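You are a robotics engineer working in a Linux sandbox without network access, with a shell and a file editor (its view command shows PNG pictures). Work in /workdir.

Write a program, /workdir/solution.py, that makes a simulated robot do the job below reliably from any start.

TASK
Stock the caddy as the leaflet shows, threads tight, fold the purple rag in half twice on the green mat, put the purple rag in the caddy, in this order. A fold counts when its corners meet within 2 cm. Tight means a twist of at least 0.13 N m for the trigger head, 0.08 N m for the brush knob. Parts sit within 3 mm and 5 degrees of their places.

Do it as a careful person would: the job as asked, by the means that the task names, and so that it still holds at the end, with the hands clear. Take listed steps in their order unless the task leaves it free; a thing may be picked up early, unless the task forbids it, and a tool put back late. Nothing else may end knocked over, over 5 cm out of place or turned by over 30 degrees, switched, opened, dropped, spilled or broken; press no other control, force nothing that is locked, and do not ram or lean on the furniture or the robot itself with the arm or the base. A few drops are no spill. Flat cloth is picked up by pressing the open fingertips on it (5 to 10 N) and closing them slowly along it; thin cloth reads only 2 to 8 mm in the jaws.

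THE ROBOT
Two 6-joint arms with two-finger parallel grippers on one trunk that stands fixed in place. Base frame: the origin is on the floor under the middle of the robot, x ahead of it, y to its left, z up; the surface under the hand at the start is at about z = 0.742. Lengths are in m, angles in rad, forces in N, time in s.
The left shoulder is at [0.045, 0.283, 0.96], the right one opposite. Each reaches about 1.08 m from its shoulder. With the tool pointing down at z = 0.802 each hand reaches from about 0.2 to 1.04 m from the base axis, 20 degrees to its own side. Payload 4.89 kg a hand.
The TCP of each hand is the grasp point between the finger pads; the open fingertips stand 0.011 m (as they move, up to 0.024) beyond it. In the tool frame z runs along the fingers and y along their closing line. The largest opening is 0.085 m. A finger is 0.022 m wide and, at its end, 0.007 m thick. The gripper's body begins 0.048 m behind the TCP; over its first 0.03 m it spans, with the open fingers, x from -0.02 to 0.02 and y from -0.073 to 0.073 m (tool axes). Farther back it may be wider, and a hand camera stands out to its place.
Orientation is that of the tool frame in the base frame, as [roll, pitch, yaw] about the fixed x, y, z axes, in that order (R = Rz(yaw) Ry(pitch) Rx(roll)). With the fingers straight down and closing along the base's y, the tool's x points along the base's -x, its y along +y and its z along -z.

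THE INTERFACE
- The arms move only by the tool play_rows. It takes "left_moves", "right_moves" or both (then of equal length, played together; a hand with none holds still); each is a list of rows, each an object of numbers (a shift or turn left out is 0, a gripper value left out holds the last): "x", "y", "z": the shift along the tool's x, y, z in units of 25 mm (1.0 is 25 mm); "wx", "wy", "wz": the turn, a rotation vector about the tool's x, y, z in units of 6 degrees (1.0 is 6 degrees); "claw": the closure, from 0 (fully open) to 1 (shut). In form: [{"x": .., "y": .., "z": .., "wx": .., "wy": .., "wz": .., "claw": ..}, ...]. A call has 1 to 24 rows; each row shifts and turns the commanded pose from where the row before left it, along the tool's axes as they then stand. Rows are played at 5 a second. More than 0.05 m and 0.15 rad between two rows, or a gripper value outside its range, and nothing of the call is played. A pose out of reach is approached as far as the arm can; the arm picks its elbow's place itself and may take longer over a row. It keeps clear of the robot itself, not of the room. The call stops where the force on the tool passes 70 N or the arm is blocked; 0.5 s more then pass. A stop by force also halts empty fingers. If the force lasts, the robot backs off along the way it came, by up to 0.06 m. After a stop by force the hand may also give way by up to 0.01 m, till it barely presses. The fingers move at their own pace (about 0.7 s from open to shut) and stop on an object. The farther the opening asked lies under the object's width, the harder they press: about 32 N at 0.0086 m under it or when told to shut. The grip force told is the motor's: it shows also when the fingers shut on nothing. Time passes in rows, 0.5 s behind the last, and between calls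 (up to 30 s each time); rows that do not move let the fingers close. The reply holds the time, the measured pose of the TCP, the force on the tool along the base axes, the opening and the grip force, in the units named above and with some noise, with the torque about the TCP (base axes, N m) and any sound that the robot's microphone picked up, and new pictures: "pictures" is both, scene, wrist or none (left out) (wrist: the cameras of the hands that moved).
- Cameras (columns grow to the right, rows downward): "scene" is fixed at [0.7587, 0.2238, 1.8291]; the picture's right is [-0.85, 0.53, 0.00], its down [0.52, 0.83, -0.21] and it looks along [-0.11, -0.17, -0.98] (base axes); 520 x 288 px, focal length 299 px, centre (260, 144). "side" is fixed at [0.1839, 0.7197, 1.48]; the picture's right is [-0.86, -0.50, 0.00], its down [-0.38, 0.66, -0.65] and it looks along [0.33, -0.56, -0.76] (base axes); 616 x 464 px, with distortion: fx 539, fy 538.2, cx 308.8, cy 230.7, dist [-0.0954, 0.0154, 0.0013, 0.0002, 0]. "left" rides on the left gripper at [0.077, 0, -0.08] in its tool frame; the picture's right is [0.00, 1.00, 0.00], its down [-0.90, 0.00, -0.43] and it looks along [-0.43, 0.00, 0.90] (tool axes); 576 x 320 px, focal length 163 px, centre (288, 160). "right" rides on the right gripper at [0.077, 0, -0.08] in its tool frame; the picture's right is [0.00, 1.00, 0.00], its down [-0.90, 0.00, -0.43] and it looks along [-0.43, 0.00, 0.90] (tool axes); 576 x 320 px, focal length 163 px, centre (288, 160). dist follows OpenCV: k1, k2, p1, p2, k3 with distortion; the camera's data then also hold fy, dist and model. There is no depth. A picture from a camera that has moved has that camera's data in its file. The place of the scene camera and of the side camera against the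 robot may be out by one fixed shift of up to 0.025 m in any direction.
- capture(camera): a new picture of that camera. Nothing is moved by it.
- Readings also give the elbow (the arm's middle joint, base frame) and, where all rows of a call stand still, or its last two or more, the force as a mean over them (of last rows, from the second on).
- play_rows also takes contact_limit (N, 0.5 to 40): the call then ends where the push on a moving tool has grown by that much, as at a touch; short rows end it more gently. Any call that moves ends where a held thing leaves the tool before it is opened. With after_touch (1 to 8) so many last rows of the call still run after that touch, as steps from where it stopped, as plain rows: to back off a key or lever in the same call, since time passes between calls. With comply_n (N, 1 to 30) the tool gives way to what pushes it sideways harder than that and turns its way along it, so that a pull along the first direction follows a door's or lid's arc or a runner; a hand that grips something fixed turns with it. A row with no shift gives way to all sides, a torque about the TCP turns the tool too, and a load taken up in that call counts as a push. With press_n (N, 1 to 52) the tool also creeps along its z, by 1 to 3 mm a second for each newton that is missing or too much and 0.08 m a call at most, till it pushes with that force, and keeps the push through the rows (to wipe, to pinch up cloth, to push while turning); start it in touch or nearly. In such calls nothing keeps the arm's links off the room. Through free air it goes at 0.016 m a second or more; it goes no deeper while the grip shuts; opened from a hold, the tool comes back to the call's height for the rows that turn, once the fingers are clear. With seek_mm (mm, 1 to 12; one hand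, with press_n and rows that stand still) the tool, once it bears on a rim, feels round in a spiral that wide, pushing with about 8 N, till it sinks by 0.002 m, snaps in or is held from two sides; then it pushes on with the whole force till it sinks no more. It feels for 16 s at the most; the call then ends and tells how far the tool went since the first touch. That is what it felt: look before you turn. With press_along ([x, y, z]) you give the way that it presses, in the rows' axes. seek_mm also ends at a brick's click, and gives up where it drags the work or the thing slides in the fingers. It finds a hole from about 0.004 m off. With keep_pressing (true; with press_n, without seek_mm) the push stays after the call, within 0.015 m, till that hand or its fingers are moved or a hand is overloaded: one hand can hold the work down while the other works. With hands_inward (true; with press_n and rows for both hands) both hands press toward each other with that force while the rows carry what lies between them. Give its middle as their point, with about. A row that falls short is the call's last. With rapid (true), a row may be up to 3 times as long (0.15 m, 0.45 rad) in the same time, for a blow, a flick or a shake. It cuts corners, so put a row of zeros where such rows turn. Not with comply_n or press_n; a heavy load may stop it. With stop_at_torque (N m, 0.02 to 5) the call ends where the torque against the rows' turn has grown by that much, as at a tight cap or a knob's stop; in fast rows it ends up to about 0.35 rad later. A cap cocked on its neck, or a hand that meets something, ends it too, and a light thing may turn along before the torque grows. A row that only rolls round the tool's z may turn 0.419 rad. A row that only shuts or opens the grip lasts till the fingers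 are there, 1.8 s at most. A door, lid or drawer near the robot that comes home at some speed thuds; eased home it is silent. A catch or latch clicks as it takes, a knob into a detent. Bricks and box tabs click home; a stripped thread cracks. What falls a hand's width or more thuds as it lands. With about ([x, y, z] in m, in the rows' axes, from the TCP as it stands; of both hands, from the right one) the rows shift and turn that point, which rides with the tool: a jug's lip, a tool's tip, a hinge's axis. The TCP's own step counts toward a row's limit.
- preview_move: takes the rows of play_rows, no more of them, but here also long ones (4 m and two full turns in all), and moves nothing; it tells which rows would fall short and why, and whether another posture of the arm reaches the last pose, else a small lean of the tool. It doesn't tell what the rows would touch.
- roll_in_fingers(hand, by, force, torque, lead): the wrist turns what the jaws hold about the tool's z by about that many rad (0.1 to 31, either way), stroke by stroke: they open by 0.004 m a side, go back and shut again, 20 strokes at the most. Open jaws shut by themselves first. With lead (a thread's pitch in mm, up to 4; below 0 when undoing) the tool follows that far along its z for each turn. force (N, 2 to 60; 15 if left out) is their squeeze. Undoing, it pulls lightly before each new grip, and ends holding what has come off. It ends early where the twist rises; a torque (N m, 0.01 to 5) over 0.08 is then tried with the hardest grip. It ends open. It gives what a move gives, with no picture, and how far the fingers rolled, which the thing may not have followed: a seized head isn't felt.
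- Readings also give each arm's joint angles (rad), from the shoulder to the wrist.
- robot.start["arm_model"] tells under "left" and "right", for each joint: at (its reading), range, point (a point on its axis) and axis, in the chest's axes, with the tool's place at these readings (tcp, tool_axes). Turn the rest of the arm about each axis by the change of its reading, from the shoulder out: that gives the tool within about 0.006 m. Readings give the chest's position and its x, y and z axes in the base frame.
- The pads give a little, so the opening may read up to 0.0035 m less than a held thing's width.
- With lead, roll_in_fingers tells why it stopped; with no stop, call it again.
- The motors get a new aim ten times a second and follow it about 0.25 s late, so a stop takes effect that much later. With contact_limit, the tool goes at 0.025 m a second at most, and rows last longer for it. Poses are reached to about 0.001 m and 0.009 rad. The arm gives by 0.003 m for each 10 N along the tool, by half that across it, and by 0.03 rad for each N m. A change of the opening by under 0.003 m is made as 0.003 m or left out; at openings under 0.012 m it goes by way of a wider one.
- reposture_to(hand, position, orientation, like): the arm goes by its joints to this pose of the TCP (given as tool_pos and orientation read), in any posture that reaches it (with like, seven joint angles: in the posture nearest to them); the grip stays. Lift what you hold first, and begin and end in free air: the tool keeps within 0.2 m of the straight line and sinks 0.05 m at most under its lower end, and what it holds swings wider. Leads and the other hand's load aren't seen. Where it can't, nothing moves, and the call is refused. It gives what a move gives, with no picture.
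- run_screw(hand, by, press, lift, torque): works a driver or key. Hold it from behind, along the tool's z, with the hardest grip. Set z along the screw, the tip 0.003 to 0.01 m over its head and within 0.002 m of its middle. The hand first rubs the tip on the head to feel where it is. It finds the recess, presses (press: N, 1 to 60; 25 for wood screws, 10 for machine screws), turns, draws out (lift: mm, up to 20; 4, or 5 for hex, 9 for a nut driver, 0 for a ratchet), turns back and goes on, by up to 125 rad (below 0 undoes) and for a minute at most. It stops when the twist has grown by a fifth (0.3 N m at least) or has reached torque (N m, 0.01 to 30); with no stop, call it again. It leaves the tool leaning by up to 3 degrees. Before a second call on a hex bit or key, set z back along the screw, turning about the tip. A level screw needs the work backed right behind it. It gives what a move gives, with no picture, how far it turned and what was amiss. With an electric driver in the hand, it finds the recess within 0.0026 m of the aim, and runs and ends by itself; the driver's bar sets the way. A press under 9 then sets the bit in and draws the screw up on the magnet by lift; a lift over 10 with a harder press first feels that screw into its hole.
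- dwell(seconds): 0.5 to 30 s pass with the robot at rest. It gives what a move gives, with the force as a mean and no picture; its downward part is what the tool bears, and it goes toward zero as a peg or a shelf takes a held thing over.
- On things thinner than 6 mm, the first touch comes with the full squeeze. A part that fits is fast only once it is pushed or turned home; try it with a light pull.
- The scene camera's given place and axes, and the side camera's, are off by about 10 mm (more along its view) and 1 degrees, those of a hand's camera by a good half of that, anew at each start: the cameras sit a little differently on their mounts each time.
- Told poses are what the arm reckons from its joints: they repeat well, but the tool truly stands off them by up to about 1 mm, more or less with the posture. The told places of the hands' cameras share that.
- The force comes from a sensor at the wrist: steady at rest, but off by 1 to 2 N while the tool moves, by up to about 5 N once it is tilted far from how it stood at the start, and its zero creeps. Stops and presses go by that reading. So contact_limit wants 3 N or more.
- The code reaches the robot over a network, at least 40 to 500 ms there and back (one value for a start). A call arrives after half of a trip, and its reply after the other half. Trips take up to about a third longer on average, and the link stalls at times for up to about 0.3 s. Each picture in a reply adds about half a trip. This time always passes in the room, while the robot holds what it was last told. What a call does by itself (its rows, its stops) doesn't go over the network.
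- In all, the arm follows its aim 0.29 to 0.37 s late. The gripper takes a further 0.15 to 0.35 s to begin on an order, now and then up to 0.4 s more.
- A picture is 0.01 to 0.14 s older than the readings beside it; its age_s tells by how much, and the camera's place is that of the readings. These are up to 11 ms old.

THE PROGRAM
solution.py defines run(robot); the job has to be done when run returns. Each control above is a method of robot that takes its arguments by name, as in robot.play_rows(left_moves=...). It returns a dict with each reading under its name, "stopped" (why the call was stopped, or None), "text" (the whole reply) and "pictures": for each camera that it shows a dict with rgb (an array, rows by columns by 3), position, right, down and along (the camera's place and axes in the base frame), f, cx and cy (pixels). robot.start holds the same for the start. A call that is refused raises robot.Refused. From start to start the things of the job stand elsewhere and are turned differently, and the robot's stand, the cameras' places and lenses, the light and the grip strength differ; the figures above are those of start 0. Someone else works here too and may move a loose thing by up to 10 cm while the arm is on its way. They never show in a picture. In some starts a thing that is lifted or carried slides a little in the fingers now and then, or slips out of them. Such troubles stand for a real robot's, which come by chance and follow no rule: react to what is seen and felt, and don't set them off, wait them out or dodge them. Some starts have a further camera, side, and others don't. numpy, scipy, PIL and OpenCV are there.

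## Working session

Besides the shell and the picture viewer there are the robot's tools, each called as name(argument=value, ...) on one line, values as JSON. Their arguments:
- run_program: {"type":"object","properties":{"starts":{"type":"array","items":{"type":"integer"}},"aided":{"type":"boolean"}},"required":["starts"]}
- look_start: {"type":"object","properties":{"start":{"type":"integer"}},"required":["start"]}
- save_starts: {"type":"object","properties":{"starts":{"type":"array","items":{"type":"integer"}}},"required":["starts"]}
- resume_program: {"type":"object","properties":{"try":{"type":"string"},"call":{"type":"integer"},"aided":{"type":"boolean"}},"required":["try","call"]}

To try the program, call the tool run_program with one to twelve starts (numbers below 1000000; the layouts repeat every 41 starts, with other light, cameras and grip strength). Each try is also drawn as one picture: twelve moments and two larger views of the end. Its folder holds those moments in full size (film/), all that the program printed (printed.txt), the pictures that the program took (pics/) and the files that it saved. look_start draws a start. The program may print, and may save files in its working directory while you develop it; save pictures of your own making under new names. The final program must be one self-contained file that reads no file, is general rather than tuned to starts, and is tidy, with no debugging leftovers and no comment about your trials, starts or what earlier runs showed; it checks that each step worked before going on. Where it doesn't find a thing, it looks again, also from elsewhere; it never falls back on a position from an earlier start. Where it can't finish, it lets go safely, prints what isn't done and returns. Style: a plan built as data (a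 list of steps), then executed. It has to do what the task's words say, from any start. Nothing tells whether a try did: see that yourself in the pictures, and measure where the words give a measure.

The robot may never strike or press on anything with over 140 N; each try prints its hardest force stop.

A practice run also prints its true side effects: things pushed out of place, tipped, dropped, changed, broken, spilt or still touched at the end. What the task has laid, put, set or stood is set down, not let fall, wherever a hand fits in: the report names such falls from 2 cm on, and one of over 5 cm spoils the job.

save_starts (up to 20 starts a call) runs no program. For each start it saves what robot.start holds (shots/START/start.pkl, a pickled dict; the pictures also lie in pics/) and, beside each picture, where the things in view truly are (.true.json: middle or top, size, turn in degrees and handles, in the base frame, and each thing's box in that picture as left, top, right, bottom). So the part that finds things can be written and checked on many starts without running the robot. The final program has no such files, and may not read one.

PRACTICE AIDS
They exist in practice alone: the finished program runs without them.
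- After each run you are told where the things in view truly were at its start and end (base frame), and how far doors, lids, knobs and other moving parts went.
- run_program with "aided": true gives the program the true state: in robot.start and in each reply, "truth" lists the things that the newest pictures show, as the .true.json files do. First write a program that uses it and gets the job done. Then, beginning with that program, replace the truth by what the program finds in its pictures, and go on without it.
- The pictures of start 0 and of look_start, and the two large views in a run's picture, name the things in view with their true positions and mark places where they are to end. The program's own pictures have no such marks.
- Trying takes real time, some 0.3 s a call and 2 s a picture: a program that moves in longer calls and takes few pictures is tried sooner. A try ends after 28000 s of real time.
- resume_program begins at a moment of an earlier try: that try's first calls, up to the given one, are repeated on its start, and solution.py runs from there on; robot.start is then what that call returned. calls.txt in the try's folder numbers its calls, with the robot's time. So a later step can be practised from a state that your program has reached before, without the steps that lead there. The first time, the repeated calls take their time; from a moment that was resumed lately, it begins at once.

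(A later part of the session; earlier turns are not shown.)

```bash
cd /workdir; cat src/42_kinds.py src/45_find.py
```

```text
# ---------------------------------------------------------------- kinds of things

def likeness_table():
    """How far a pixel of one colour (column) speaks for a surface of another (row)."""
    table = np.eye(len(COLOURS))
    for surface, pixel, worth in (("grey", "grey", 0.5), ("green", "mat", 0.3), ("amber", "wood", 0.4), ("wood", "amber", 0.5),
                                  ("orange", "amber", 0.4), ("grey", "amber", 0.4), ("grey", "beige", 0.2)):
        table[COLOURS.index(surface), COLOURS.index(pixel)] = worth
    return table


LIKENESS = likeness_table()


def end_for_end(shape):
    return Pose(UP * shape.height, turn([math.pi, 0, 0]))


def half_turn(shape):
    return Pose(2 * shape.middle * [1, 1, 0], yawed(math.pi))


@dataclass
class Hold:
    """Where the pads may close on a thing, in mm: the height on its axis and its width there.

    The fingertips pass the axis by beyond, and leave a gap on each side on the way in.
    Facings are turns about the axis, in degrees; at 0 the jaws close along the thing's y.
    """
    height: float
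    width: float
    beyond: float
    gap: float = 10
    facings: tuple = (0,)


@dataclass(eq=False)
class Grip:
    """A pose of the tool in a thing's frame, with the thing's width there and the opening for the way in."""
    pose: Pose
    width: float
    opening: float
    rank: int


@dataclass(eq=False)
class Kind:
    """A thing of the job: its shape, the colours that give it away, and how it may be held.

    Symmetry counts the turns about its axis that leave it alike (0: round). Twins are poses that are
    easily taken for its own. A flat thing always lies as it should. Holds are listed best first.
    Its ends may look alike even though one of them is closed. The jaws are told to close by squeeze under its width.
    """
    name: str
    shape: Shape
    telling: tuple
    symmetry: int = 0
    holds: tuple = ()
    twins: tuple = ()
    flat: bool = False
    ends_alike: bool = False
    closed_end: bool = False
    squeeze: float = FULL_OPENING

    def __post_init__(self):
        shape, random = self.shape, np.random.default_rng(0)
        bare = shape.depth(shape.skin + 0.5 * MM * shape.skin_normals) > 0
        each = 60 // len(shape.solids)
        self.probes = np.concatenate([random.permutation(np.flatnonzero(bare & (shape.skin_owner == i)))[:each]
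                                      for i in range(len(shape.solids))])
        looks = np.array([colour_table(*solid.colours) for solid in shape.solids])[shape.skin_owner[self.probes]]
        self.looks = np.clip(looks @ LIKENESS, 0, 1)

    def grips(self):
        """All the grips that its holds allow, with the fingers slanting to its axis by steps of 15 degrees."""
        grips = []
        for rank, hold in enumerate(self.holds):
            width, opening = hold.width * MM, min(FULL_OPENING, (hold.width + 2 * hold.gap) * MM)
            for facing, slant in itertools.product(np.radians(hold.facings), np.radians(np.arange(-150, 151, 15))):
                R = yawed(facing) @ turn([0, slant, 0]) @ fingers_down()
                pose = Pose(UP * hold.height * MM + R[:, 2] * (hold.beyond * MM - finger_reach(width)), R)
                points = np.vstack([pose.local(self.shape.surface) + UP * back for back in (0, 0.015, 0.03)])
                if gripper_shape(opening).depth(points).min() > MM:
                    grips.append(Grip(pose, width, opening, rank))
        return grips

    def alike(self, steps=24):
        """The turns about its axis that change nothing."""
        count = self.symmetry or steps
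        return [Pose(R=yawed(2 * math.pi * i / count)) for i in range(count)]

    def gap(self, a, b):
        """About how far its parts lie apart between two poses."""
        ends = np.array([[0, 0, 0], [0, 0, self.shape.height]])
        spin = abs(wrap((a.inverse() @ b).yaw, 2 * math.pi / self.symmetry)) if self.symmetry else 0
        return max(np.linalg.norm(a(ends) - b(ends), axis=1).max(), spin * self.shape.radius / 2)


green_mat = Kind("green mat", MAT, ("mat",), 2, flat=True)
caddy = Kind("caddy", CADDY, ("blue",), 1, twins=(half_turn(CADDY),), flat=True)
rack = Kind("rack", RACK, ("wood",), 1, twins=(half_turn(RACK),), flat=True)
bottle = Kind("bottle", BOTTLE, ("green",), 4, (Hold(78, 48.4, 12), Hold(40, 48.4, 12)))
tube = Kind("dip tube", TUBE, ("white",), 0, (Hold(124.5, 24.8, 3),), (end_for_end(TUBE),))
trigger = Kind("trigger head", TRIGGER, ("green", "white"), 1,
               (Hold(55, 18, 8, facings=(0, 180)), Hold(16, 33.8, 6, 4, range(0, 360, 10))))
brush = Kind("brush", BRUSH, ("wood",), 2, (Hold(20, 69, 0, 8), Hold(17, 69, -8, 8), Hold(24, 35.2, 6, facings=(90,))),
             (end_for_end(BRUSH),))
knob = Kind("brush knob", KNOB, ("red",), 0, (Hold(17, 27.7, 7, 8), Hold(12.6, 27.7, 5, 8)), ends_alike=True, closed_end=True)
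handle = Kind("roller handle", HANDLE, ("orange",), 0, (Hold(136, 23.6, 11), Hold(108, 23.6, 11), Hold(20, 20.8, 10)), (end_for_end(HANDLE),))
roll = Kind("lint roll", ROLL, ("white", "amber", "wood"), 0, (Hold(62, 39.1, 12), Hold(38, 39.1, 10)), ends_alike=True, squeeze=0.005)
cover = Kind("roll cover", COVER, ("amber",), 0, (Hold(62, 46.1, 12), Hold(38, 46.1, 10)), ends_alike=True, closed_end=True, squeeze=0.0045)
PARTS = (bottle, handle, cover, brush, knob, roll, tube, trigger)

# ---------------------------------------------------------------- finding things

BENCH = np.array([[-0.26, -0.56], [0.40, 0.62]])


def locate_flat(views, kind, yaws):
    """A first guess of a large flat thing's pose: the place and turn that cover most of its colour."""
    cell, shape = 0.005, kind.shape
    grid = plan_grid(np.arange(-0.2, 1.6, cell), np.arange(-0.9, 0.9, cell), TABLE + shape.vertices[:, 2].mean() / 2)
    worth = np.where(colour_table(*kind.telling), 1.0, -0.6 * colour_table("mat", "grey", "white", "beige"))
    evidence = sum(worth[view.labels_at(grid)] for view in views).astype(np.float32)
    steps = np.arange(-int(shape.radius / cell), int(shape.radius / cell) + 1) * cell
    middle = np.r_[shape.middle[:2], shape.vertices[:, 2].min() + MM]
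    found = []
    for yaw in np.radians(yaws):
        footprint = shape.depth(plan_grid(steps, steps, 0.0) @ yawed(yaw) + middle) < 0
        covered = cv2.filter2D(evidence, -1, footprint.astype(np.float32))
        best = np.unravel_index(covered.argmax(), covered.shape)
        found.append((covered[best], Pose(grid[best] - yawed(yaw) @ middle, yawed(yaw)).at_height(TABLE)))
    return max(found, key=lambda item: item[0])[1]


def within_bench(mat, points):
    local = mat.local(points)
    return ((local[..., :2] > BENCH[0]) & (local[..., :2] < BENCH[1])).all(-1)


def seeds(views, kind, colour, allowed, count=6):
    """Points where patches of this colour meet, seen from several places."""
    number, found = COLOURS.index(colour), []
    heights = TABLE + np.arange(0.002, 0.2, 0.003)
    for view in views:
        mask = (view.labels == number).astype(np.uint8)
        _, patches, stats, _ = cv2.connectedComponentsWithStats(mask, connectivity=4)
        spread = stats[1:, cv2.CC_STAT_AREA] ** 0.5 * (view.pose.p[2] - TABLE) / view.focal
        likely = 1 + np.flatnonzero((spread > kind.shape.radius / 12) & (spread < kind.shape.radius * 5))
        if not len(likely):
            continue
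        middles = ndimage.maximum_position(cv2.distanceTransform(mask, cv2.DIST_L2, 3), patches, likely)
        lines = view.on_plane(np.array(middles)[:, None, ::-1], heights)
        labels = np.array([other.labels_at(lines) for other in views])
        weights = np.array([np.linalg.norm(lines - other.pose.p, axis=-1).clip(0.3) / 0.3 for other in views]) ** -4
        hits, seen = labels == number, labels != UNSEEN
        votes = np.where(allowed(lines) & (hits.sum(0) > 1), (hits * weights).sum(0) / ((seen * weights).sum(0) + 0.3), 0)
        votes = ndimage.gaussian_filter1d(votes, 1.5, axis=1) - 0.5 * (heights - TABLE)
        found += [(row.max(), line[row.argmax()]) for row, line in zip(votes, lines) if row.max() > 0.2]
    chosen = []
    for _, point in sorted(found, key=lambda item: -item[0]):
        if all(norm(point - other) > 0.6 * kind.shape.radius for other in chosen):
            chosen.append(point)
    return chosen[:count]


class Clues:
    """The views nearest to a point, and their pixels of a thing's telling colours round it."""

    def __init__(self, views, kind, point, reach):
        showing = [view for view in views if view.labels_at(point) != UNSEEN]
        self.kind, self.views, self.marks = kind, sorted(showing or views, key=lambda view: norm(view.pose.p - point))[:5], []
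        for view in self.views:
            scale, marks = view.pose.local(point)[2] / view.focal, []
            for colour in kind.telling:
                pixels = np.argwhere(view.mask(colour))[:, ::-1]
                pixels = pixels[np.linalg.norm(pixels - view.project(point), axis=1) * scale < reach]
                picks = np.linspace(0, len(pixels) - 1, min(16, len(pixels) // 3)).astype(int)
                marks.append((pixels[picks], kind.looks[:, COLOURS.index(colour)] == 1, scale))
            self.marks.append(marks)

    def merit(self, turns, places):
        """For many poses at once: how well the shape's colours fill its outline, end there, and account for the marks."""
        kind, shape = self.kind, self.kind.shape
        points = shape.skin[kind.probes] @ turns.transpose(0, 2, 1) + places[:, None]
        normals = shape.skin_normals[kind.probes] @ turns.transpose(0, 2, 1)
        probe = np.arange(len(kind.probes))
        inner = outer = met = inner_count = outer_count = mark_count = 0
        for view, marks in zip(self.views, self.marks):
            uv = view.project(points - 1.5 * MM * normals)
            within, beyond = view.labels_under(uv), view.labels_at(points + 4 * MM * normals)
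            facing = (unit(view.pose.p - points) * normals).sum(-1)
            shown, grazing = (facing > -0.1) & (within != UNSEEN), (1 - abs(facing)) ** 2 * (beyond != UNSEEN)
            inner, inner_count = inner + (shown * kind.looks[probe, within]).sum(1), inner_count + shown.sum(1)
            outer, outer_count = outer + (grazing * kind.looks[probe, beyond]).sum(1), outer_count + grazing.sum(1)
            for pixels, alike, scale in marks:
                near = uv[:, alike]
                gaps = ((near ** 2).sum(-1)[..., None] - 2 * near @ pixels.T).min(1) + (pixels ** 2).sum(1)
                met, mark_count = met + (1 / (1 + gaps * (4 * scale / shape.radius) ** 2)).sum(1), mark_count + len(pixels)
        rise = (turns[:, 2] @ shape.vertices.T).min(1) + places[:, 2] - TABLE
        afloat = np.clip((rise - 0.009) * 3, 0, 0.1) + np.maximum(-rise - 0.002, 0) * 30
        filled = inner / (inner_count + len(probe) / 4) - 0.4 * outer / (outer_count + 1)
        return 0.6 * filled + 0.4 * met / (mark_count + 4) - afloat


def guesses(views, kind, colour, seed, random):
    """The likeliest poses of a thing that has this colour at this point, each with its merit."""
    shape, draws = kind.shape, 6000
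    clues = Clues(views, kind, seed, 1.6 * shape.radius)
    ups = unit(random.normal(size=(draws, 3)))
    ups[::2] = unit(np.vstack([np.eye(3), -np.eye(3), [UP] * 3])[random.integers(9, size=draws // 2)] + 0.01 * ups[::2])
    ahead = unit(np.cross(ups, random.normal(size=(draws, 3))))
    turns = np.stack([ahead, np.cross(ups, ahead), ups], 1)
    anchors = shape.skin[random.choice(kind.probes[kind.looks[:, COLOURS.index(colour)] == 1], draws)]
    places = seed - np.einsum("nij,nj->ni", turns, 0.9 * anchors + 0.1 * shape.middle)
    rise = (turns[:, 2] @ shape.vertices.T).min(1) + places[:, 2] - TABLE
    keep = np.argsort(abs(rise - 0.004) + 0.02 * random.random(draws))[:1500]
    turns, places = turns[keep], places[keep] - UP * np.minimum(rise[keep], 0)[:, None]
    merit = clues.merit(turns, places)
    best = np.argsort(-merit)
    for number, scale in ((24, 0.3), (16, 0.2), (12, 0.15), (8, 0.1), (8, 0.07), (6, 0.05), (6, 0.03)):
        turns, places, tries = turns[best[:number]], places[best[:number]], 32
        steps = random.normal(size=(2, number, tries, 3)) * scale * random.random((2, number, tries, 1))
        steps[:, :, 0] = 0
        middles = np.repeat(places + turns @ shape.middle, tries, 0)
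        turns = Rotation.from_rotvec(1.5 * steps[0].reshape(-1, 3)).as_matrix() @ np.repeat(turns, tries, 0)
        places = middles + 0.8 * shape.radius * steps[1].reshape(-1, 3) - turns @ shape.middle
        merit = clues.merit(turns, places)
        best = merit.reshape(number, tries).argmax(1) + tries * np.arange(number)
        best = best[np.argsort(-merit[best])]
    return [(merit[i], Pose(places[i], turns[i])) for i in best]


def refine(views, kind, pose, others=(), reaches=(3, 2, 1.5, 1.5), play=ANY_WAY):
    """Fit a thing from this guess, and judge the fit by its edges and its colours."""
    sighting = Sighting(kind.shape, pose, ON_MAT if kind.flat else play)
    fit(views, [sighting], reaches, others=others)
    clues = Clues(views, kind, sighting.middle, 1.2 * kind.shape.radius)
    colours = clues.merit(sighting.pose.R[None], sighting.pose.p[None])[0]
    sighting.views = views
    sighting.merit = (sighting.score + colours) / 2 * min(1.0, sighting.seen / 20)
    return sighting


def floor_under(point, others):
    """The height of the mat under a point, or of a low board or floor that lies there."""
    column = point * [1, 1, 0] + UP * (TABLE + np.arange(0.0005, 0.01, 0.001))[:, None]
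    return TABLE + MM * max([(other.shape.depth(other.pose.local(column)) < 0).sum() for other in others], default=0)


def best_fit(views, kind, poses, others=()):
    """The best fit from these guesses, from poses near the best and like it, and from the thing standing there."""
    def merit(sighting):
        return sighting.merit

    random = np.random.default_rng(0)
    best = max((refine(views, kind, pose, others) for pose in poses), key=merit)
    best = max([best, *(refine(views, kind, best.pose @ twin, others, (5, 3, 2, 1.5, 1.5)) for twin in kind.twins)], key=merit)
    if kind.flat:
        return best
    for _ in range(8):
        spin, shift = random.normal(size=(2, 3)) * [[0.12], [0.002]]
        best = max(best, refine(views, kind, best.pose.turned(turn(spin), best.middle).shifted(shift), others), key=merit)
    if kind.ends_alike and best.pose.axis[2] < 0:
        best.pose = best.pose @ end_for_end(kind.shape)
    upright = best.pose.turned(swing(best.pose.axis, UP), best.middle).at_height(floor_under(best.middle, others))
    standing = refine(views, kind, upright, others, (4, 3, 2, 1.5), STANDING)
    return standing if standing.merit > best.merit - (0.08 if kind.gap(standing.pose, best.pose) < 0.004 else 0.025) else best


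def search(views, kind, mat, others=(), hints=()):
    """Look for a thing anywhere on the bench, in any pose; gives the places most like it, the best first."""
    def allowed(points):
        free = within_bench(mat, points)
        for other in others:
            near = free & (np.linalg.norm(points - other.middle, axis=-1) < other.shape.radius)
            free[near] = other.shape.depth(other.pose.local(points[near])) > 0.003
        return free

    random = np.random.default_rng(len(views))
    ranked = [item for colour in kind.telling for seed in seeds(views, kind, colour, allowed)
              for item in guesses(views, kind, colour, seed, random)]
    groups = [[pose] for pose in hints]
    for _, pose in sorted(ranked, key=lambda item: -item[0]):
        middle = pose(kind.shape.middle)
        group = next((group for group in groups if norm(group[0](kind.shape.middle) - middle) < kind.shape.radius), None)
        if group is None:
            groups.append([pose])
        elif len(group) < 5 and all(kind.gap(pose, other) > 0.005 for other in group):
            group.append(pose)
    return sorted((best_fit(views, kind, group, others) for group in groups[:3]), key=lambda sighting: -sighting.merit)


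def raised_points(views, mat):
    """Points on whatever stands on the table: for each place, the height at which the pictures agree best."""
    cell, heights = 0.004, np.r_[0:0.06:0.004, 0.06:0.3:0.006]
    ground = mat(plan_grid(*[np.arange(low - 0.05, high + 0.08, cell) for low, high in BENCH.T], 0.0))
    logs = [np.log(view.image + 0.15) for view in views]

    def mean(image):
        return cv2.GaussianBlur(image, (0, 0), 1.5)

    agreement = []
    for height in heights:
        total, own, count = 0, 0, 0
        for view, image in zip(views, logs):
            uv = view.project(ground + UP * height)
            seen = cv2.erode(view.sees(uv).astype(np.float32), np.ones((5, 5)))
            detail = sample(image, uv)
            detail -= mean(detail)
            detail *= (seen / np.sqrt(mean((detail ** 2).sum(-1)) + 0.02 ** 2))[..., None]
            total, own, count = total + detail, own + (detail ** 2).sum(-1), count + seen
        agreement.append(mean(((total ** 2).sum(-1) - own) / np.maximum(count * (count - 1), 8)))
    agreement = np.array(agreement)
    best, height = agreement.max(0), heights[agreement.argmax(0)]
    sure = (best > 0.4) & (best > agreement[:2].max(0) + 0.15) & (height > 0.01)
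    sure &= abs(height - ndimage.median_filter(np.where(sure, height, 0), 5)) < 0.012
    return (ground + UP * height[..., None])[sure]


def leaflet_heights(points, plan):
    """The height over each place of the plan of the board that leans back beyond the mat (all in the mat's frame)."""
    points = points[(points[:, 0] > MAT.vertices[:, 0].max()) & (abs(points[:, 1]) < MAT.vertices[:, 1].max())]
    if len(points) < 60:
        return 0.0
    terms, random = np.c_[np.ones(len(points)), points[:, 1:]], np.random.default_rng(0)
    planes = [np.linalg.lstsq(terms[picks], points[picks, 0], rcond=None)[0] for picks in random.integers(len(points), size=(200, 3))]
    on_it = max((abs(terms @ plane - points[:, 0]) < 0.005 for plane in planes if plane[2] > 0.2), key=np.sum, default=[])
    if np.sum(on_it) < 50:
        return 0.0
    foot, skew, lean = np.linalg.lstsq(terms[on_it], points[on_it, 0], rcond=None)[0]
    x, y = plan[..., 0], plan[..., 1]
    beside = (y < points[on_it, 1].min() - 0.04) | (y > points[on_it, 1].max() + 0.04)
    return np.where(beside, 0.0, np.clip((x - foot - skew * y) / lean, 0, 0.27))


def mostly(views, points, test):
    """Where most of the views that see these points pass a test, given as a picture for each view."""
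    pixels = [view.project(points) for view in views]
    seen = np.array([view.sees(uv) for view, uv in zip(views, pixels)])
    passed = np.array([sample(test(view).astype(np.float32), uv) > 0.5 for view, uv in zip(views, pixels)])
    return (seen & passed).sum(0) > 0.6 * seen.sum(0)


def clutter(views, mat, things):
    """Points on all that stands on the table besides the known things."""
    cell, points = 0.008, raised_points(views, mat)
    for thing in things:
        points = points[thing.shape.depth(thing.pose.local(points)) > 0.015]
    points = mat.local(points[(points[:, 2] < TABLE + 0.08) | (MAT.depth(mat.local(points) * [1, 1, 0]) > MM)])
    plan = plan_grid(*[np.arange(low - 0.06, high + 0.1, cell) for low, high in BENCH.T], 0.0)
    heights = np.zeros(plan.shape[:2])
    np.maximum.at(heights, tuple(np.rint((points - plan[0, 0])[:, :2] / cell).astype(int).T), points[:, 2])
    # Plain dark boxes show their height only here and there.
    dim = mostly(views, mat(plan), lambda view: view.light < TABLE_LIGHT / 2) & (MAT.depth(plan) > 0.01)
    patches, count = ndimage.label(ndimage.binary_opening(dim, np.ones((3, 3))))
    tops = np.r_[0, ndimage.maximum(ndimage.maximum_filter(heights, 3), patches, np.arange(count) + 1)]
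    small = np.bincount(patches.ravel()) * cell ** 2 < 0.012
    rag = 0.01 * mostly(views, mat(plan), lambda view: view.mask("purple"))
    heights = np.maximum(np.maximum(heights, (tops * small)[patches]), np.maximum(rag, leaflet_heights(points, plan)))
    lowest = ndimage.minimum_filter(heights, 3)
    return mat(np.vstack([(plan + UP * (heights - down)[..., None])[heights - down > np.maximum(lowest - cell, 0)]
                          for down in np.arange(0, 0.3, cell)]))
```

```bash
cd /workdir; cat src/50_bench.py src/55_planner.py
```

```text
# ---------------------------------------------------------------- what is known of the bench

# Where the left and the right hand look from: x and y from the middle of the mat, and the camera's bearing.
SURVEY = (((-0.08, 0.14, 0), (-0.08, -0.42, 0)), ((0.14, 0.16, 100), (0.14, -0.42, -100)), ((0.17, 0.46, 155), (0.12, -0.12, -155)),
          ((0.02, 0.52, -120), (0.02, -0.1, 120)), ((-0.12, 0.45, -30), (-0.12, -0.15, 30)))
SURE, LIKELY = 0.55, 0.42
IN_PLACE = (0.002, 0.002, 0.002, 0.02, 0.02, 0.02)
IN_SEAT = (0.003, 0.003, 0.003, 0.05, 0.05, 0.1)


class Bench:
    """The mat, the pose of each thing as last seen, the parts seated in the caddy, the clutter round them, and grips that missed."""

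    def __init__(self, body):
        self.body, self.things, self.seated, self.misses = body, {}, {}, []
        self.mat = self.clutter = None

    def others(self, kind=None):
        return [thing for other, thing in self.things.items() if other is not kind]

    def note(self, kind, sighting):
        self.things[kind] = sighting
        for part, place in self.seated.items():
            self.things[part] = Sighting(part.shape, self.things[caddy].pose @ place)

    def tour(self, lift=0.0):
        """Pictures of the whole bench, by both hands, from all round."""
        views = []
        for stops in SURVEY:
            goals = {}
            for arm, (x, y, facing) in zip(self.body.arms, stops):
                pose = arm.kin.pulled_in(Pose(self.mat([x, y, 0.32 + lift]), fingers_down(math.radians(facing))), 0.015)
                goals[arm] = pose if arm.kin.reaches(pose) else arm.kin.upright(pose.p, arm.kin.solve(pose)[1] * 0.9)
            self.body.travel(goals)
            views += [arm.look() for arm in self.body.arms]
        return views

    def calibrate(self):
        """Find the mat and the caddy, and with them how the cameras sit on the hands; then find all else."""
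        arms, pictures = self.body.arms, self.body.robot.start["pictures"]
        first = [View(pictures[arm.side], arm) for arm in arms] + [View(pictures["scene"])]
        self.mat = locate_flat(first, green_mat, range(-20, 21, 4))
        views = self.tour()
        mat = Sighting(MAT, self.mat)
        fit(views, [mat], (12, 8, 5), by_colour=True, arms=arms)
        box = self.recognise(views, caddy)
        fit(views, [mat, box], (6, 4), by_colour=True, arms=arms)
        box = best_fit(views, caddy, [box.pose])
        fit(views, [mat, box], arms=arms)
        self.mat = mat.pose
        self.take_stock(views)
        if self.things[caddy].merit < LIKELY:
            raise Trouble("the caddy is not to be seen")
        fit(views, [mat, *(thing for thing in self.things.values() if thing.merit > SURE)], (2, 1.5, 1.5), arms=arms)
        self.clutter = clutter(views, self.mat, self.others())

    def recognise(self, views, kind):
        """The best fit of a thing to these views, wherever it is."""
        hints = [self.things[kind].pose] if kind in self.things else []
        if kind.flat:
            return best_fit(views, kind, [*hints, locate_flat(views, kind, range(0, 180, 4))], self.others(kind))
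        if kind is tube and rack in self.things:
            hints.append(self.things[rack].pose @ TUBE_HOLDER)
        found = search(views, kind, self.mat, self.others(kind), hints)
        best = found[0] if found else Sighting(kind.shape, Pose())
        if kind.ends_alike and hints and kind.gap(best.pose @ end_for_end(kind.shape), hints[0]) < 0.02:
            best.pose = best.pose @ end_for_end(kind.shape)
        return best

    def take_stock(self, views):
        """Find all loose things that these views don't show where they were."""
        for kind in (caddy, rack, *PARTS):
            if kind not in self.seated:
                found = refine(views, kind, self.things[kind].pose, self.others(kind)) if kind in self.things else None
                if not found or found.merit < SURE:
                    found = self.recognise(views, kind)
                if found.merit > LIKELY or kind is caddy:
                    self.note(kind, found)
                else:
                    self.things.pop(kind, None)

    def handiest(self, point):
        """The arm that is over this point already, else the one whose shoulder is nearer to it."""
        over = [arm for arm in self.body.arms if norm((arm.pose.p - point)[:2]) < 0.08]
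        return over[0] if over else self.body.nearest(point)

    def look_round(self, arm, point):
        """Three pictures from round a point, with the hand above everything."""
        self.body.park(self.body.other(arm))
        views, first = [], math.copysign(2.0, arm.roll)
        for roll in (first, 0.0, -first):
            over = arm.aloft(arm.kin.upright(point, roll))
            arm.travel(arm.kin.upright(over([0.02, 0, 0]), roll))
            views.append(arm.look().without_load())
        return views

    def examine(self, kind):
        """Find a thing afresh from close by; if it isn't there, look over the whole bench for it."""
        for attempt in range(4):
            if kind in self.things:
                point = self.things[kind].middle
                found = self.recognise(self.look_round(self.handiest(point), point), kind)
                if found.merit > SURE - 0.04 * attempt:
                    self.note(kind, found)
                    if norm(found.middle - point) < 0.06:
                        return found
                    continue
            self.take_stock(self.tour(-0.025 * (attempt % 3)))
        raise Trouble(f"the {kind.name} is not to be found")

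    def shows(self, view, kind):
        """Whether this one picture bears out the pose of a part."""
        known = self.things[kind].pose
        here = refine([view], kind, known, self.others(kind), (2, 1.5), IN_PLACE)
        return here.score > 0.48 and kind.gap(here.pose, known) < 0.005

    def caddy_moved(self, view):
        """Whether this picture shows the caddy elsewhere than it was; if so, that is noted."""
        known = self.things[caddy].pose
        here = refine([view], caddy, known, self.others(caddy), (2, 1.5))
        found = max(here, self.recognise([view], caddy), key=lambda sighting: sighting.score - 0.05 * (sighting is not here))
        moved = found.merit > LIKELY and caddy.gap(found.pose, known) > 0.004
        if moved:
            self.note(caddy, found)
        return moved

    def is_seated(self, kind, place):
        """Look at the caddy from close by, and tell whether this part sits at its place in it."""
        point = self.things[caddy].pose(place.p)
        views = self.look_round(self.handiest(point), point)
        box = self.recognise(views, caddy)
        if box.merit > LIKELY:
            self.note(caddy, box)
        wanted = self.things[caddy].pose @ place
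        found = refine(views, kind, wanted, self.others(kind), play=IN_SEAT)
        self.things[kind] = found
        return found.merit > LIKELY and kind.gap(found.pose, wanted) < 0.005


class Survey:
    """The first step: find the mat and all that stands on and round it."""

    def __str__(self):
        return "look over the bench"

    def do(self, bench):
        bench.calibrate()

    def recover(self, bench):
        for arm in bench.body.arms:
            arm.mount = Pose()
        bench.things.clear()


# ---------------------------------------------------------------- choosing grips

STEEPEST = math.radians(62)
RELEASE = 0.008


class Room:
    """The obstacles round a hand, as points; each is drawn down to the table, since the hand comes from above."""

    def __init__(self, bench, kind=None):
        points = np.vstack([thing.pose(thing.shape.surface) for thing in bench.others(kind)])
        points = np.vstack([points - UP * down for down in np.arange(0, 0.2, 0.012)])
        points = points[points[:, 2] > TABLE]
        self.known = points[np.unique(np.rint(points / [0.003, 0.003, 0.008]), axis=0, return_index=True)[1]]
        self.kind, self.clutter, self.mat, self.misses = kind, bench.clutter, bench.mat, bench.misses

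    def gaps(self, pose, opening):
        """How far each piece of the hand stays from the known things, and from the clutter."""
        hand = gripper_shape(opening)
        low, high = hand.vertices.min(0) - 0.025, hand.vertices.max(0) + 0.025
        for points in (self.known, self.clutter):
            local = pose.local(points)
            local = local[((local > low) & (local < high)).all(1)]
            yield np.array([solid.gap(local) for solid in hand.solids])

    def cost(self, arm, pose, grip, opening, rise):
        """How awkward a grip is with the thing at this pose, and the way up from there; infinite if it can't be had."""
        tool = pose @ grip.pose
        slant = math.pi - tool.tilt
        if slant > STEEPEST or tool(gripper_shape(grip.width).vertices)[:, 2].min() < TABLE + 1.5 * MM:
            return math.inf
        if not (arm.kin.reaches(tool) and arm.kin.reaches(tool.raised(rise))):
            return math.inf
        known, clutter = self.gaps(tool, opening)
        if known.min() < MM:
            return math.inf
        cost = (1 / (1 + np.maximum(np.r_[known, clutter], 0) / 0.006) ** 2).sum() - 300 * np.minimum(clutter, 0).sum()
        cost += 2 * sum(norm(miss.p - tool.p) < 0.02 and miss.axis @ tool.axis > 0.98 for miss in self.misses)
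        for back in (0.03, 0.06) if slant > 0.3 else ():
            known, clutter = self.gaps(tool.shifted(-back * tool.axis), opening)
            cost += 200 * np.maximum(0.004 - np.r_[known, clutter], 0).max()
        # Near the end of its reach the arm can't rise straight.
        for lift in (0.07, 0.1, 0.13, 0.16, 0.19):
            above = arm.kin.pulled_in(tool.raised(lift))
            drawn = (above.p - tool.p) * [1, 1, 0]
            if norm(drawn) > 0.002:
                points = pose.raised(lift).shifted(drawn).local(self.known)
                if min(*next(self.gaps(above, opening)), *(solid.gap(points) for solid in self.kind.shape.solids)) < 0.003:
                    return math.inf
                cost += 10 * norm(drawn)
        return cost + 1.5 * slant ** 2 + 0.02 * arm.kin.solve(tool)[1] ** 2

    def easiest(self, arm, poses, grip, opening, rise=0.05):
        """Of these poses of the thing, the one at which the grip costs least: (cost, pose)."""
        return min(((self.cost(arm, pose, grip, opening, rise), pose) for pose in poses), key=lambda item: item[0])

    def clear_arc(self, arm, pose, grip, way):
        """How far the hand can turn the thing at this pose, clockwise (way 1) or back (way -1)."""
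        for angle in np.arange(0.1, 6, 0.1):
            tool = pose.turned(yawed(-way * angle), pose.p) @ grip.pose
            if not arm.kin.reaches(tool) or min(map(min, self.gaps(tool, grip.width + RELEASE + 0.002))) < 0.004:
                break
        return angle - 0.1

    def free_spots(self, arms, count=3):
        """Places on the mat, within these arms' reach, that lie farthest from everything."""
        spots = self.mat(plan_grid(np.arange(-0.14, 0.15, 0.02), np.arange(-0.38, 0.39, 0.02), 0.0)).reshape(-1, 3)
        spots = np.array([spot for spot in spots if all(arm.kin.solve(Pose(spot + UP * 0.2, fingers_down()))[0] > 0.02 for arm in arms)])
        free = cKDTree(np.vstack([self.known, self.clutter])[:, :2]).query(spots[:, :2])[0]
        chosen = []
        for spot in spots[np.argsort(-free)]:
            if all(norm(spot - other) > 0.06 for other in chosen):
                chosen.append(spot)
        return [Pose(spot).at_height(TABLE) for spot in chosen[:count]]


@dataclass
class Carry:
    """A way to move a thing: by which arm and grip, from which pose to which, and whether that is its seat."""
    cost: float
    arm: Arm
    grip: Grip
    start: Pose
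    end: Pose
    home: bool


def levelled(kind, pose):
    """The same pose of a round thing, turned about its axis so that its y lies level."""
    if kind.symmetry or pose.tilt < 0.05:
        return pose
    y = unit(np.cross(UP, pose.axis))
    return Pose(pose.p, np.c_[np.cross(y, pose.axis), y, pose.axis])


def resting(kind, spot, R):
    """The thing with this orientation on a spot of the table, turned every way about the vertical."""
    shape = kind.shape
    pose = Pose(spot.p - R @ shape.middle, R).at_height(TABLE - (shape.vertices @ R[2]).min())
    return [pose.turned(yawed(yaw), spot.p) for yaw in np.radians(np.arange(0, 360, 20))]


def choose_carry(bench, seat):
    """The best way to take a part to its seat or, failing that, to a place and pose from which it can get there."""
    kind, room = seat.kind, Room(bench, seat.kind)
    starts = [levelled(kind, bench.things[kind].pose) @ twist for twist in kind.alike()]
    picks = []
    for arm, grip in itertools.product(bench.body.arms, kind.grips):
        cost, start = room.easiest(arm, starts, grip, grip.opening)
        picks += [(cost + 0.3 * grip.rank, arm, grip, start)] if cost < math.inf else []
    picks.sort(key=lambda pick: pick[0])
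    home = bench.things[caddy].pose @ seat.place

    def seated(arm, grip):
        if seat.thread and (grip.rank or grip.pose.axis[2] > (-0.999 if kind.symmetry else -0.85)):
            return []
        return starts if seat.is_lodged(bench) else [home @ twist for twist in seat.twists()]

    @functools.cache
    def spots(arm):
        return room.free_spots({arm, bench.body.nearest(home.p)})

    def standing(arm, grip):
        return [pose for spot in spots(arm) for pose in resting(kind, spot, np.eye(3))] if kind is not tube else []

    def lying(arm, grip):
        across = grip.pose.R[:, 1]
        ups = [sign * np.cross(UP, across) for sign in (-1, 1)]
        up = min(ups, key=lambda up: up @ grip.pose.axis)
        poses = [pose for spot in spots(arm) for pose in resting(kind, spot, np.array([UP, np.cross(up, UP), up]))]
        return [pose for pose in poses if pose.axis @ unit(arm.kin.shoulder - pose.p) > 0.6]

    for ends in (seated,) if seat.is_lodged(bench) else (seated, standing, lying):
        best = None
        for cost, arm, grip, start in picks:
            if best and cost > best.cost or cost > picks[0][0] + 3:
                break
            poses = ends(arm, grip)
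            if poses:
                more, end = room.easiest(arm, poses, grip, grip.width + RELEASE, seat.entry + 0.02 if ends is seated else 0.05)
                if ends is seated and seat.thread and more < math.inf:
                    stroke = sum(room.clear_arc(arm, end, grip, way) for way in (1, -1))
                    more += 4 / stroke if stroke > (math.pi if kind.symmetry else 0.6) else math.inf
                if cost + more < (best.cost if best else math.inf):
                    best = Carry(cost + more, arm, grip, start, end, ends is seated)
        if best:
            return best
    raise Trouble(f"no hand can get at the {kind.name}")
```

```bash
cd /workdir; cat src/60_stock.py src/90_main.py dev/wrap.py
```

```text
# ---------------------------------------------------------------- stocking the caddy

PICKS = 5
LAST_BIT = 1.0


@dataclass
class Thread:
    """A right-handed thread: its length, the turn in degrees that takes it home, and a twist at which it is surely tight."""
    length: float
    degrees: float
    twist: float


@dataclass
class Stock:
    """A step of the leaflet: a part, and where its foot ends in the caddy.

    Rims are the heights above that end at which it can land if it is off its line, the highest first.
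    A sleeve goes over its seat and not into it.
    """
    kind: Kind
    foot: tuple
    rims: tuple
    sleeve: bool = False
    thread: Thread = None

    def __str__(self):
        return f"{'screw on' if self.thread else 'put in'} the {self.kind.name}"

    @property
    def place(self):
        return Pose(self.foot)

    @property
    def entry(self):
        return self.rims[0]

    def twists(self):
        """The turns about its axis with which the part may be set in, so that it ends as the leaflet shows."""
        return [Pose(R=yawed(math.radians(self.thread.degrees))) @ twist if self.thread else twist for twist in self.kind.alike()]

    def is_lodged(self, bench):
        """Whether the part was last seen in its seat, or on its thread."""
        pose = (bench.things[caddy].pose @ self.place).inverse() @ bench.things[self.kind].pose
        return norm(pose.p[:2]) < 0.005 and pose.tilt < 0.12 and abs(pose.p[2]) < 0.004 + (self.thread.length if self.thread else 0.0)

    def do(self, bench):
        bench.examine(self.kind)
        if self.thread or not self.is_lodged(bench):
            self.fit_in(bench)
        place = Pose(self.foot, yawed((bench.things[caddy].pose.inverse() @ bench.things[self.kind].pose).yaw))
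        if not bench.is_seated(self.kind, place):
            raise Trouble(f"the {self.kind.name} isn't at its place")
        bench.seated[self.kind] = place

    def fit_in(self, bench):
        """Take the part to its seat, by way of the table where it has to be stood up or handed on, and drive it home."""
        for _ in range(PICKS):
            carry, lodged = choose_carry(bench, self), self.is_lodged(bench)
            trace("carry", carry)  #D
            arm = carry.arm
            if take(bench, self.kind, carry):
                if carry.home:
                    break
                set_down(bench, arm, carry.end)
            bench.examine(self.kind)
        else:
            raise Trouble(f"the {self.kind.name} doesn't come within reach of its place")
        if not lodged:
            insert(bench, arm, self, bring_over(bench, arm, self, carry.end))
        if self.thread:
            arm.load.origin = None
            tighten(bench, arm, self, carry.grip, lodged)
        let_go(bench, arm)

    def recover(self, bench):
        """Put down what is still held, and see afresh where everything is."""
        free_hands(bench)
        bench.take_stock(bench.tour())


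def take(bench, kind, carry):
    """Come up to a part, see that it is still there, and grip it."""
    arm, grip = carry.arm, carry.grip
    bench.body.park(bench.body.other(arm))
    arm.set_opening(grip.opening)
    goal, known = carry.start @ grip.pose, bench.things[kind].pose
    overlap = carry.start(kind.shape.vertices)[:, 2].max() - goal(gripper_shape(grip.opening).vertices)[:, 2].min()
    before = arm.kin.pulled_in(goal.shifted(goal.axis * (overlap + 0.012) / goal.axis[2]))
    arm.travel(before)
    if not bench.shows(arm.look(), kind):
        if kind.gap(bench.examine(kind).pose, known) > 0.005:
            return False
        bench.body.park(bench.body.other(arm))
        arm.travel(before)
    asked = max(0.0, grip.width - kind.squeeze)
    least = max(grip.width - 0.005, asked + 0.0012)
    if arm.move(goal, step=0.005, contact_limit=6):
        arm.set_opening(asked)
    trace("take", (goal.local(arm.pose.p) * 1000).round(1), arm.opening, grip.width)  #D
    if not least < arm.opening < grip.width + 0.003:
        bench.misses.append(goal)
        arm.set_opening(grip.opening)
        arm.move(before, step=0.02)
        return False
    held = grip.pose.inverse().shifted(-goal.local(arm.pose.p) * [1, 0, 1])
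    arm.load = Load(kind.name, least - 0.0005, kind, held, carry.start)
    del bench.things[kind]
    return True


def let_go(bench, arm):
    """Note where the part is, open a little, and draw the fingers back along themselves."""
    kind = arm.load.kind
    bench.things[kind], arm.load = Sighting(kind.shape, arm.held), None
    arm.set_opening(arm.opening + RELEASE + 0.002)
    arm.move(arm.kin.pulled_in(arm.pose.shifted(-0.04 * arm.pose.axis)), step=0.02)


def set_down(bench, arm, end):
    """Set the held part down at this pose, till it is felt to rest there."""
    arm.travel(arm.holding(end.raised(0.018)))
    arm.move(arm.holding(end.raised(-0.008)), step=0.003, contact_limit=4)
    trace("set down at", round((arm.held.p[2] - end.p[2]) * 1000, 1))  #D
    let_go(bench, arm)


def free_hands(bench):
    """Put a held part back where it came from, or leave it on its thread; lay held cloth down."""
    for arm in bench.body.arms:
        if arm.load and arm.load.origin:
            set_down(bench, arm, arm.load.origin)
        elif arm.load and arm.load.kind:
            let_go(bench, arm)


def bring_over(bench, arm, step, end):
    """Bring the held part over its seat, and see that the caddy hasn't moved; gives the part's pose when home."""
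    place = bench.things[caddy].pose.inverse() @ end
    for _ in range(3):
        end = bench.things[caddy].pose @ place
        if not arm.kin.reaches(arm.holding(end.raised(step.entry + 0.016))):
            break
        arm.travel(arm.holding(end.raised(step.entry + 0.016)))
        view = arm.look()
        trace("in hand", arm)  #D
        if not bench.caddy_moved(view.without_load()):
            return end
    raise Trouble("the caddy has been moved")


def insert(bench, arm, step, end):
    """Lower the held part into its seat; where it lands on a rim, feel on which side, and try again a little off that."""
    thread = step.thread.length if step.thread else 0.0
    bottom, enough = end.p[2] + thread, min(step.rims[-1] - thread - 0.0015, 0.006)
    slow_at = np.array([thread, *step.rims]) + end.p[2]
    random, down = np.random.default_rng(len(bench.misses)), (-arm.pose.R[2]).tolist()
    arm.rest(3)
    free_force, free_moment = arm.force, arm.moment
    for _ in range(16):
        heights = [arm.held.p[2]]
        while heights[-1] > bottom - 0.004:
            heights.append(heights[-1] - (0.0018 if abs(slow_at - heights[-1]).min() < 0.006 else 0.0045))
        arm.play(arm.rows([arm.pose.raised(height - heights[0]) for height in heights[1:]]), contact_limit=4)
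        trace("  peck left %.1f" % ((arm.held.p[2] - bottom) * 1000), "at", (end.local(arm.held.p) * 1000).round(1)[:2])  #D
        if arm.held.p[2] - bottom < enough:
            return
        arm.rest(8, press_n=6, press_along=down)
        force = arm.force - free_force
        moment = arm.moment - free_moment - np.cross(arm.held.p - arm.pose.p, force)
        trace("     press left %.1f" % ((arm.held.p[2] - bottom) * 1000), force.round(1), "rim", (np.cross(UP, moment) / max(force[2], 1) @ end.R * 1000).round(0)[:2], arm.opening)  #D
        if force[2] > 2:
            aside = (0.0011 if step.sleeve else -0.0011) * unit(np.cross(UP, moment)) + 0.0004 * random.normal(size=3) * [1, 1, 0]
            arm.move(arm.pose.raised(0.004), arm.pose.raised(0.004).shifted(aside))
    bench.misses.append(arm.pose)
    if step.kind.closed_end:
        # It may be meeting its seat with the closed end.
        arm.load.pose, arm.load.origin = (pose @ end_for_end(step.kind.shape) for pose in (arm.load.pose, arm.load.origin))
    raise Trouble(f"the {step.kind.name} doesn't go into its place")


def screwing(arm, angles):
    """The rows that turn the held part clockwise about the vertical, through these angles from where it is."""
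    return arm.rows([arm.pose.turned(yawed(-angle), arm.held.p) for angle in angles])


def holds_against(arm, twist):
    """Turn on by small steps, and tell whether the part comes to hold against this twist, or nearly so while the fingers slide."""
    most, row = 0.0, screwing(arm, [0.0125])
    for _ in range(14):
        arm.play(row)
        most = max(most, (arm.moment - np.cross(arm.held.p - arm.pose.p, arm.force))[2])
        if most >= twist:
            break
    trace("    firm", _, most)  #D
    return most >= 0.78 * twist


def tighten(bench, arm, step, grip, begun):
    """Screw the held part down, stroke by stroke and slowly toward the end, till the twist tells that it is tight."""
    thread, room, begin, tool = step.thread, Room(bench, step.kind), arm.held, arm.pose
    home = (bench.things[caddy].pose @ step.place).p[2]
    whole, down = math.radians(thread.degrees), (-tool.R[2]).tolist()
    ahead, behind = (room.clear_arc(arm, (tool @ grip.pose.inverse()).at_height(home), grip, way) for way in (1, -1))
    stroke = math.pi if step.kind.symmetry else min(ahead + behind, 4.0)
    trace("arc", ahead, behind)  #D
    if not 0.4 < stroke <= ahead + behind:
        raise Trouble(f"there is no room to turn the {step.kind.name}")
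    angle = total = 0.0
    for _ in range(int((whole + 2 * math.pi) / stroke) + 4):
        before, angles = arm.pose, [0.0]
        while angles[-1] < ahead - angle:
            angles.append(min(ahead - angle, angles[-1] + (0.04 if begun or total + angles[-1] > whole - LAST_BIT else 0.14)))
        ran = len(angles) < 2 or arm.play(screwing(arm, angles[1:]), press_n=4, press_along=down, stop_at_torque=0.6 * thread.twist)
        trace("  stroke", ran, "total %.0f" % math.degrees(total + (before.yaw - arm.pose.yaw + 0.5) % (2 * math.pi) - 0.5), "z %.1f" % ((arm.held.p[2] - TABLE) * 1000), arm.force, arm.moment, arm.opening)  #D
        if (not ran or total > whole) and holds_against(arm, thread.twist):
            return
        gone = (before.yaw - arm.pose.yaw + 0.5) % (2 * math.pi) - 0.5
        angle, total = angle + gone, total + gone
        if ran:
            angle -= stroke
            sunk = min(begin.p[2] - home, thread.length * total / whole)
            take_anew(arm, [tool.turned(yawed(-angle - part * stroke), begin.p).raised(-sunk) for part in (0.75, 0.5, 0.25, 0)])
    raise Trouble(f"the {step.kind.name} doesn't get tight")


def take_anew(arm, way):
    """Open, go back this way for a new stroke, and grip again; the fingers pass over a part that isn't round."""
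    load, part, arm.load = arm.load, arm.held, None
    lift = 0.03 if load.kind.symmetry else 0.0
    arm.set_opening(arm.opening + RELEASE + 0.002)
    arm.move(*(pose.raised(lift) for pose in (arm.pose, *way)))
    if lift and not arm.move(way[-1], step=0.005, contact_limit=8):
        raise Trouble(f"the fingers didn't get round the {load.name}")
    arm.set_opening(0)
    load.pose, arm.load = Pose(load.pose.p, arm.pose.R.T @ part.R), load
# ---------------------------------------------------------------- the job

PLAN = [
    Survey(),
    Stock(bottle, (-0.066, 0.1012, 0.005), rims=(0.0375,)),
    Stock(tube, (-0.066, 0.1012, 0.013), rims=(0.12,)),
    Stock(trigger, (-0.066, 0.1012, 0.12), rims=(0.021, 0.013), sleeve=True, thread=Thread(length=0.0065, degrees=735, twist=0.22)),
    Stock(brush, (0.0048, 0.1012, 0.005), rims=(0.013,)),
    Stock(knob, (0.0048, 0.1012, 0.0385), rims=(0.0125,), sleeve=True, thread=Thread(length=0.0075, degrees=2160, twist=0.15)),
    Stock(handle, (0.07, 0.1012, 0.005), rims=(0.043,)),
    Stock(roll, (0.07, 0.1012, 0.085), rims=(0.0705,), sleeve=True),
    Stock(cover, (0.07, 0.1012, 0.0865), rims=(0.075,), sleeve=True),
]
ATTEMPTS = 6


def carry_out(bench, step):
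    """Do a step, and after a trouble try it again; tells whether it is done."""
    trace("=====", step)  #D
    for attempt in range(ATTEMPTS):
        try:
            if attempt:
                step.recover(bench)
            step.do(bench)
            return True
        except Trouble as trouble:
            print(f"{step}: {trouble}")
            trace("TROUBLE", trouble)  #D
    return False


def run(robot):
    bench = Bench(Body(robot))
    dev_begin(bench)  #D
    left_over = list(itertools.dropwhile(lambda step: carry_out(bench, step), PLAN))
    try:
        free_hands(bench)
        bench.body.park(*bench.body.arms)
    except Trouble as trouble:
        print(f"clear the hands: {trouble}")
    print("not done: " + "; ".join(map(str, left_over)) if left_over else "the job is done")


# ---- development aids (not in the final program)
import pickle, time, traceback, os, re
np.set_printoptions(precision=3, suppress=True, linewidth=250)
CAP=2700
class D: items=[]; T={}; bench=None; out=None; t0=time.time()
NAMES={'bottle':'square bottle','brush':'seat brush'}
def truth_error(name,s,R=None):
    t=D.T.get(NAMES.get(name,name))
    if t is None or 'centre' not in t: return ''
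    e=(s.middle-t['centre'])*1000
    if name=='caddy': return 'err %s yaw %.1f'%(e[:2].round(1),wrap(math.degrees(s.pose.yaw)-t['yaw'],360))
    return 'err %s tilt %d/%d'%((e if R is None else e@R).round(1),math.degrees(s.pose.tilt),t['tilt'])
def trace(*a):
    if a[0]=='carry':
        c=a[1]; T0,T1=c.start@c.grip.pose,c.end@c.grip.pose
        a=('carry %s cost %.2f rank %d slant %d>%d home %s'%(c.arm.side,c.cost,c.grip.rank,180-math.degrees(T0.tilt),180-math.degrees(T1.tilt),c.home),c.start.p,c.end.p)
    elif a[0]=='in hand': arm=a[1]; a=(a[0],truth_error(arm.load.name,Sighting(arm.load.kind.shape,arm.held),arm.pose.R))
    print('%4.0f #%d v%d'%(D.bench.body.readings['clock'],D.calls,len(D.items)-1),*a,file=D.out,flush=True)
def dev_begin(bench):
    D.bench=bench; D.out=open('dev.txt','w'); D.calls=0; D.items=[]; D.T={}; D.t0=time.time()
    def truths(r):
        for t in r.get('truth') or []: D.T[t['name']+('_top' if 'top' in t else '')]=t
    truths(bench.body.robot.start)
    call=Body.call
    def logged(self,name,**k):
        if time.time()-D.t0>CAP or D.calls>2500: raise RuntimeError('dev cap')
        r=call(self,name,**k); D.calls+=1; truths(r)
        if r.get('stopped') and not any(x in r['stopped'] for x in ('torque grew','changed by as much')): trace('STOPPED',r['stopped'])
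        for l in r['text'].split('\n'):
            if 'sound' in l.lower() or 'heard' in l.lower(): trace('SOUND',l[:150])
        if name=='capture':
            arm=getattr(self,k['camera']); pic=dict(r['pictures'][arm.side]); pic['jpg']=cv2.imencode('.png',pic.pop('rgb'))[1]
            D.items.append(dict(tag=getattr(D,'tag',''),side=arm.side,pic=pic,readings={k:v for k,v in self.readings.items() if k.startswith(SIDES)},truth=dict(D.T),call=D.calls,
                mount=(arm.mount.p,arm.mount.R),load=arm.load and arm.load.kind and (arm.load.name,arm.load.pose.p,arm.load.pose.R),things={k.name:(s.pose.p,s.pose.R) for k,s in bench.things.items()},mat=bench.mat and (bench.mat.p,bench.mat.R)))
        return r
    Body.call=logged
    rec=Bench.recognise
    def recognise(self,views,kind):
        s=rec(self,views,kind); trace('  found',kind.name,'n%d merit %.2f'%(len(views),s.merit),s.middle,'tilt %d'%math.degrees(s.pose.tilt),truth_error(kind.name,s)); return s
    Bench.recognise=recognise
    ref=refine
    def refine2(views,kind,pose,others=(),reaches=(3,2,1.5,1.5),play=ANY_WAY):
        s=ref(views,kind,pose,others,reaches,play)
        if len(views)==1 or play is IN_SEAT: trace('  check',kind.name,'n%d merit %.2f score %.2f/%d gap %.1f'%(len(views),s.merit,s.score,s.seen,kind.gap(s.pose,pose)*1000),(s.drift()[:3]*1000).round(1),truth_error(kind.name,s))
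        return s
    globals()['refine']=refine2
main_run=run
def run(robot):
    try: main_run(robot)
    except Exception: print(traceback.format_exc()[-900:]); trace(traceback.format_exc())
    finally:
        trace('END real %.0f cpu %.0f'%(time.time()-D.t0,time.process_time()))
        pickle.dump(dict(start={k:v for k,v in robot.start.items()},items=D.items,clutter=D.bench.clutter),open('log.pkl','wb'))
```

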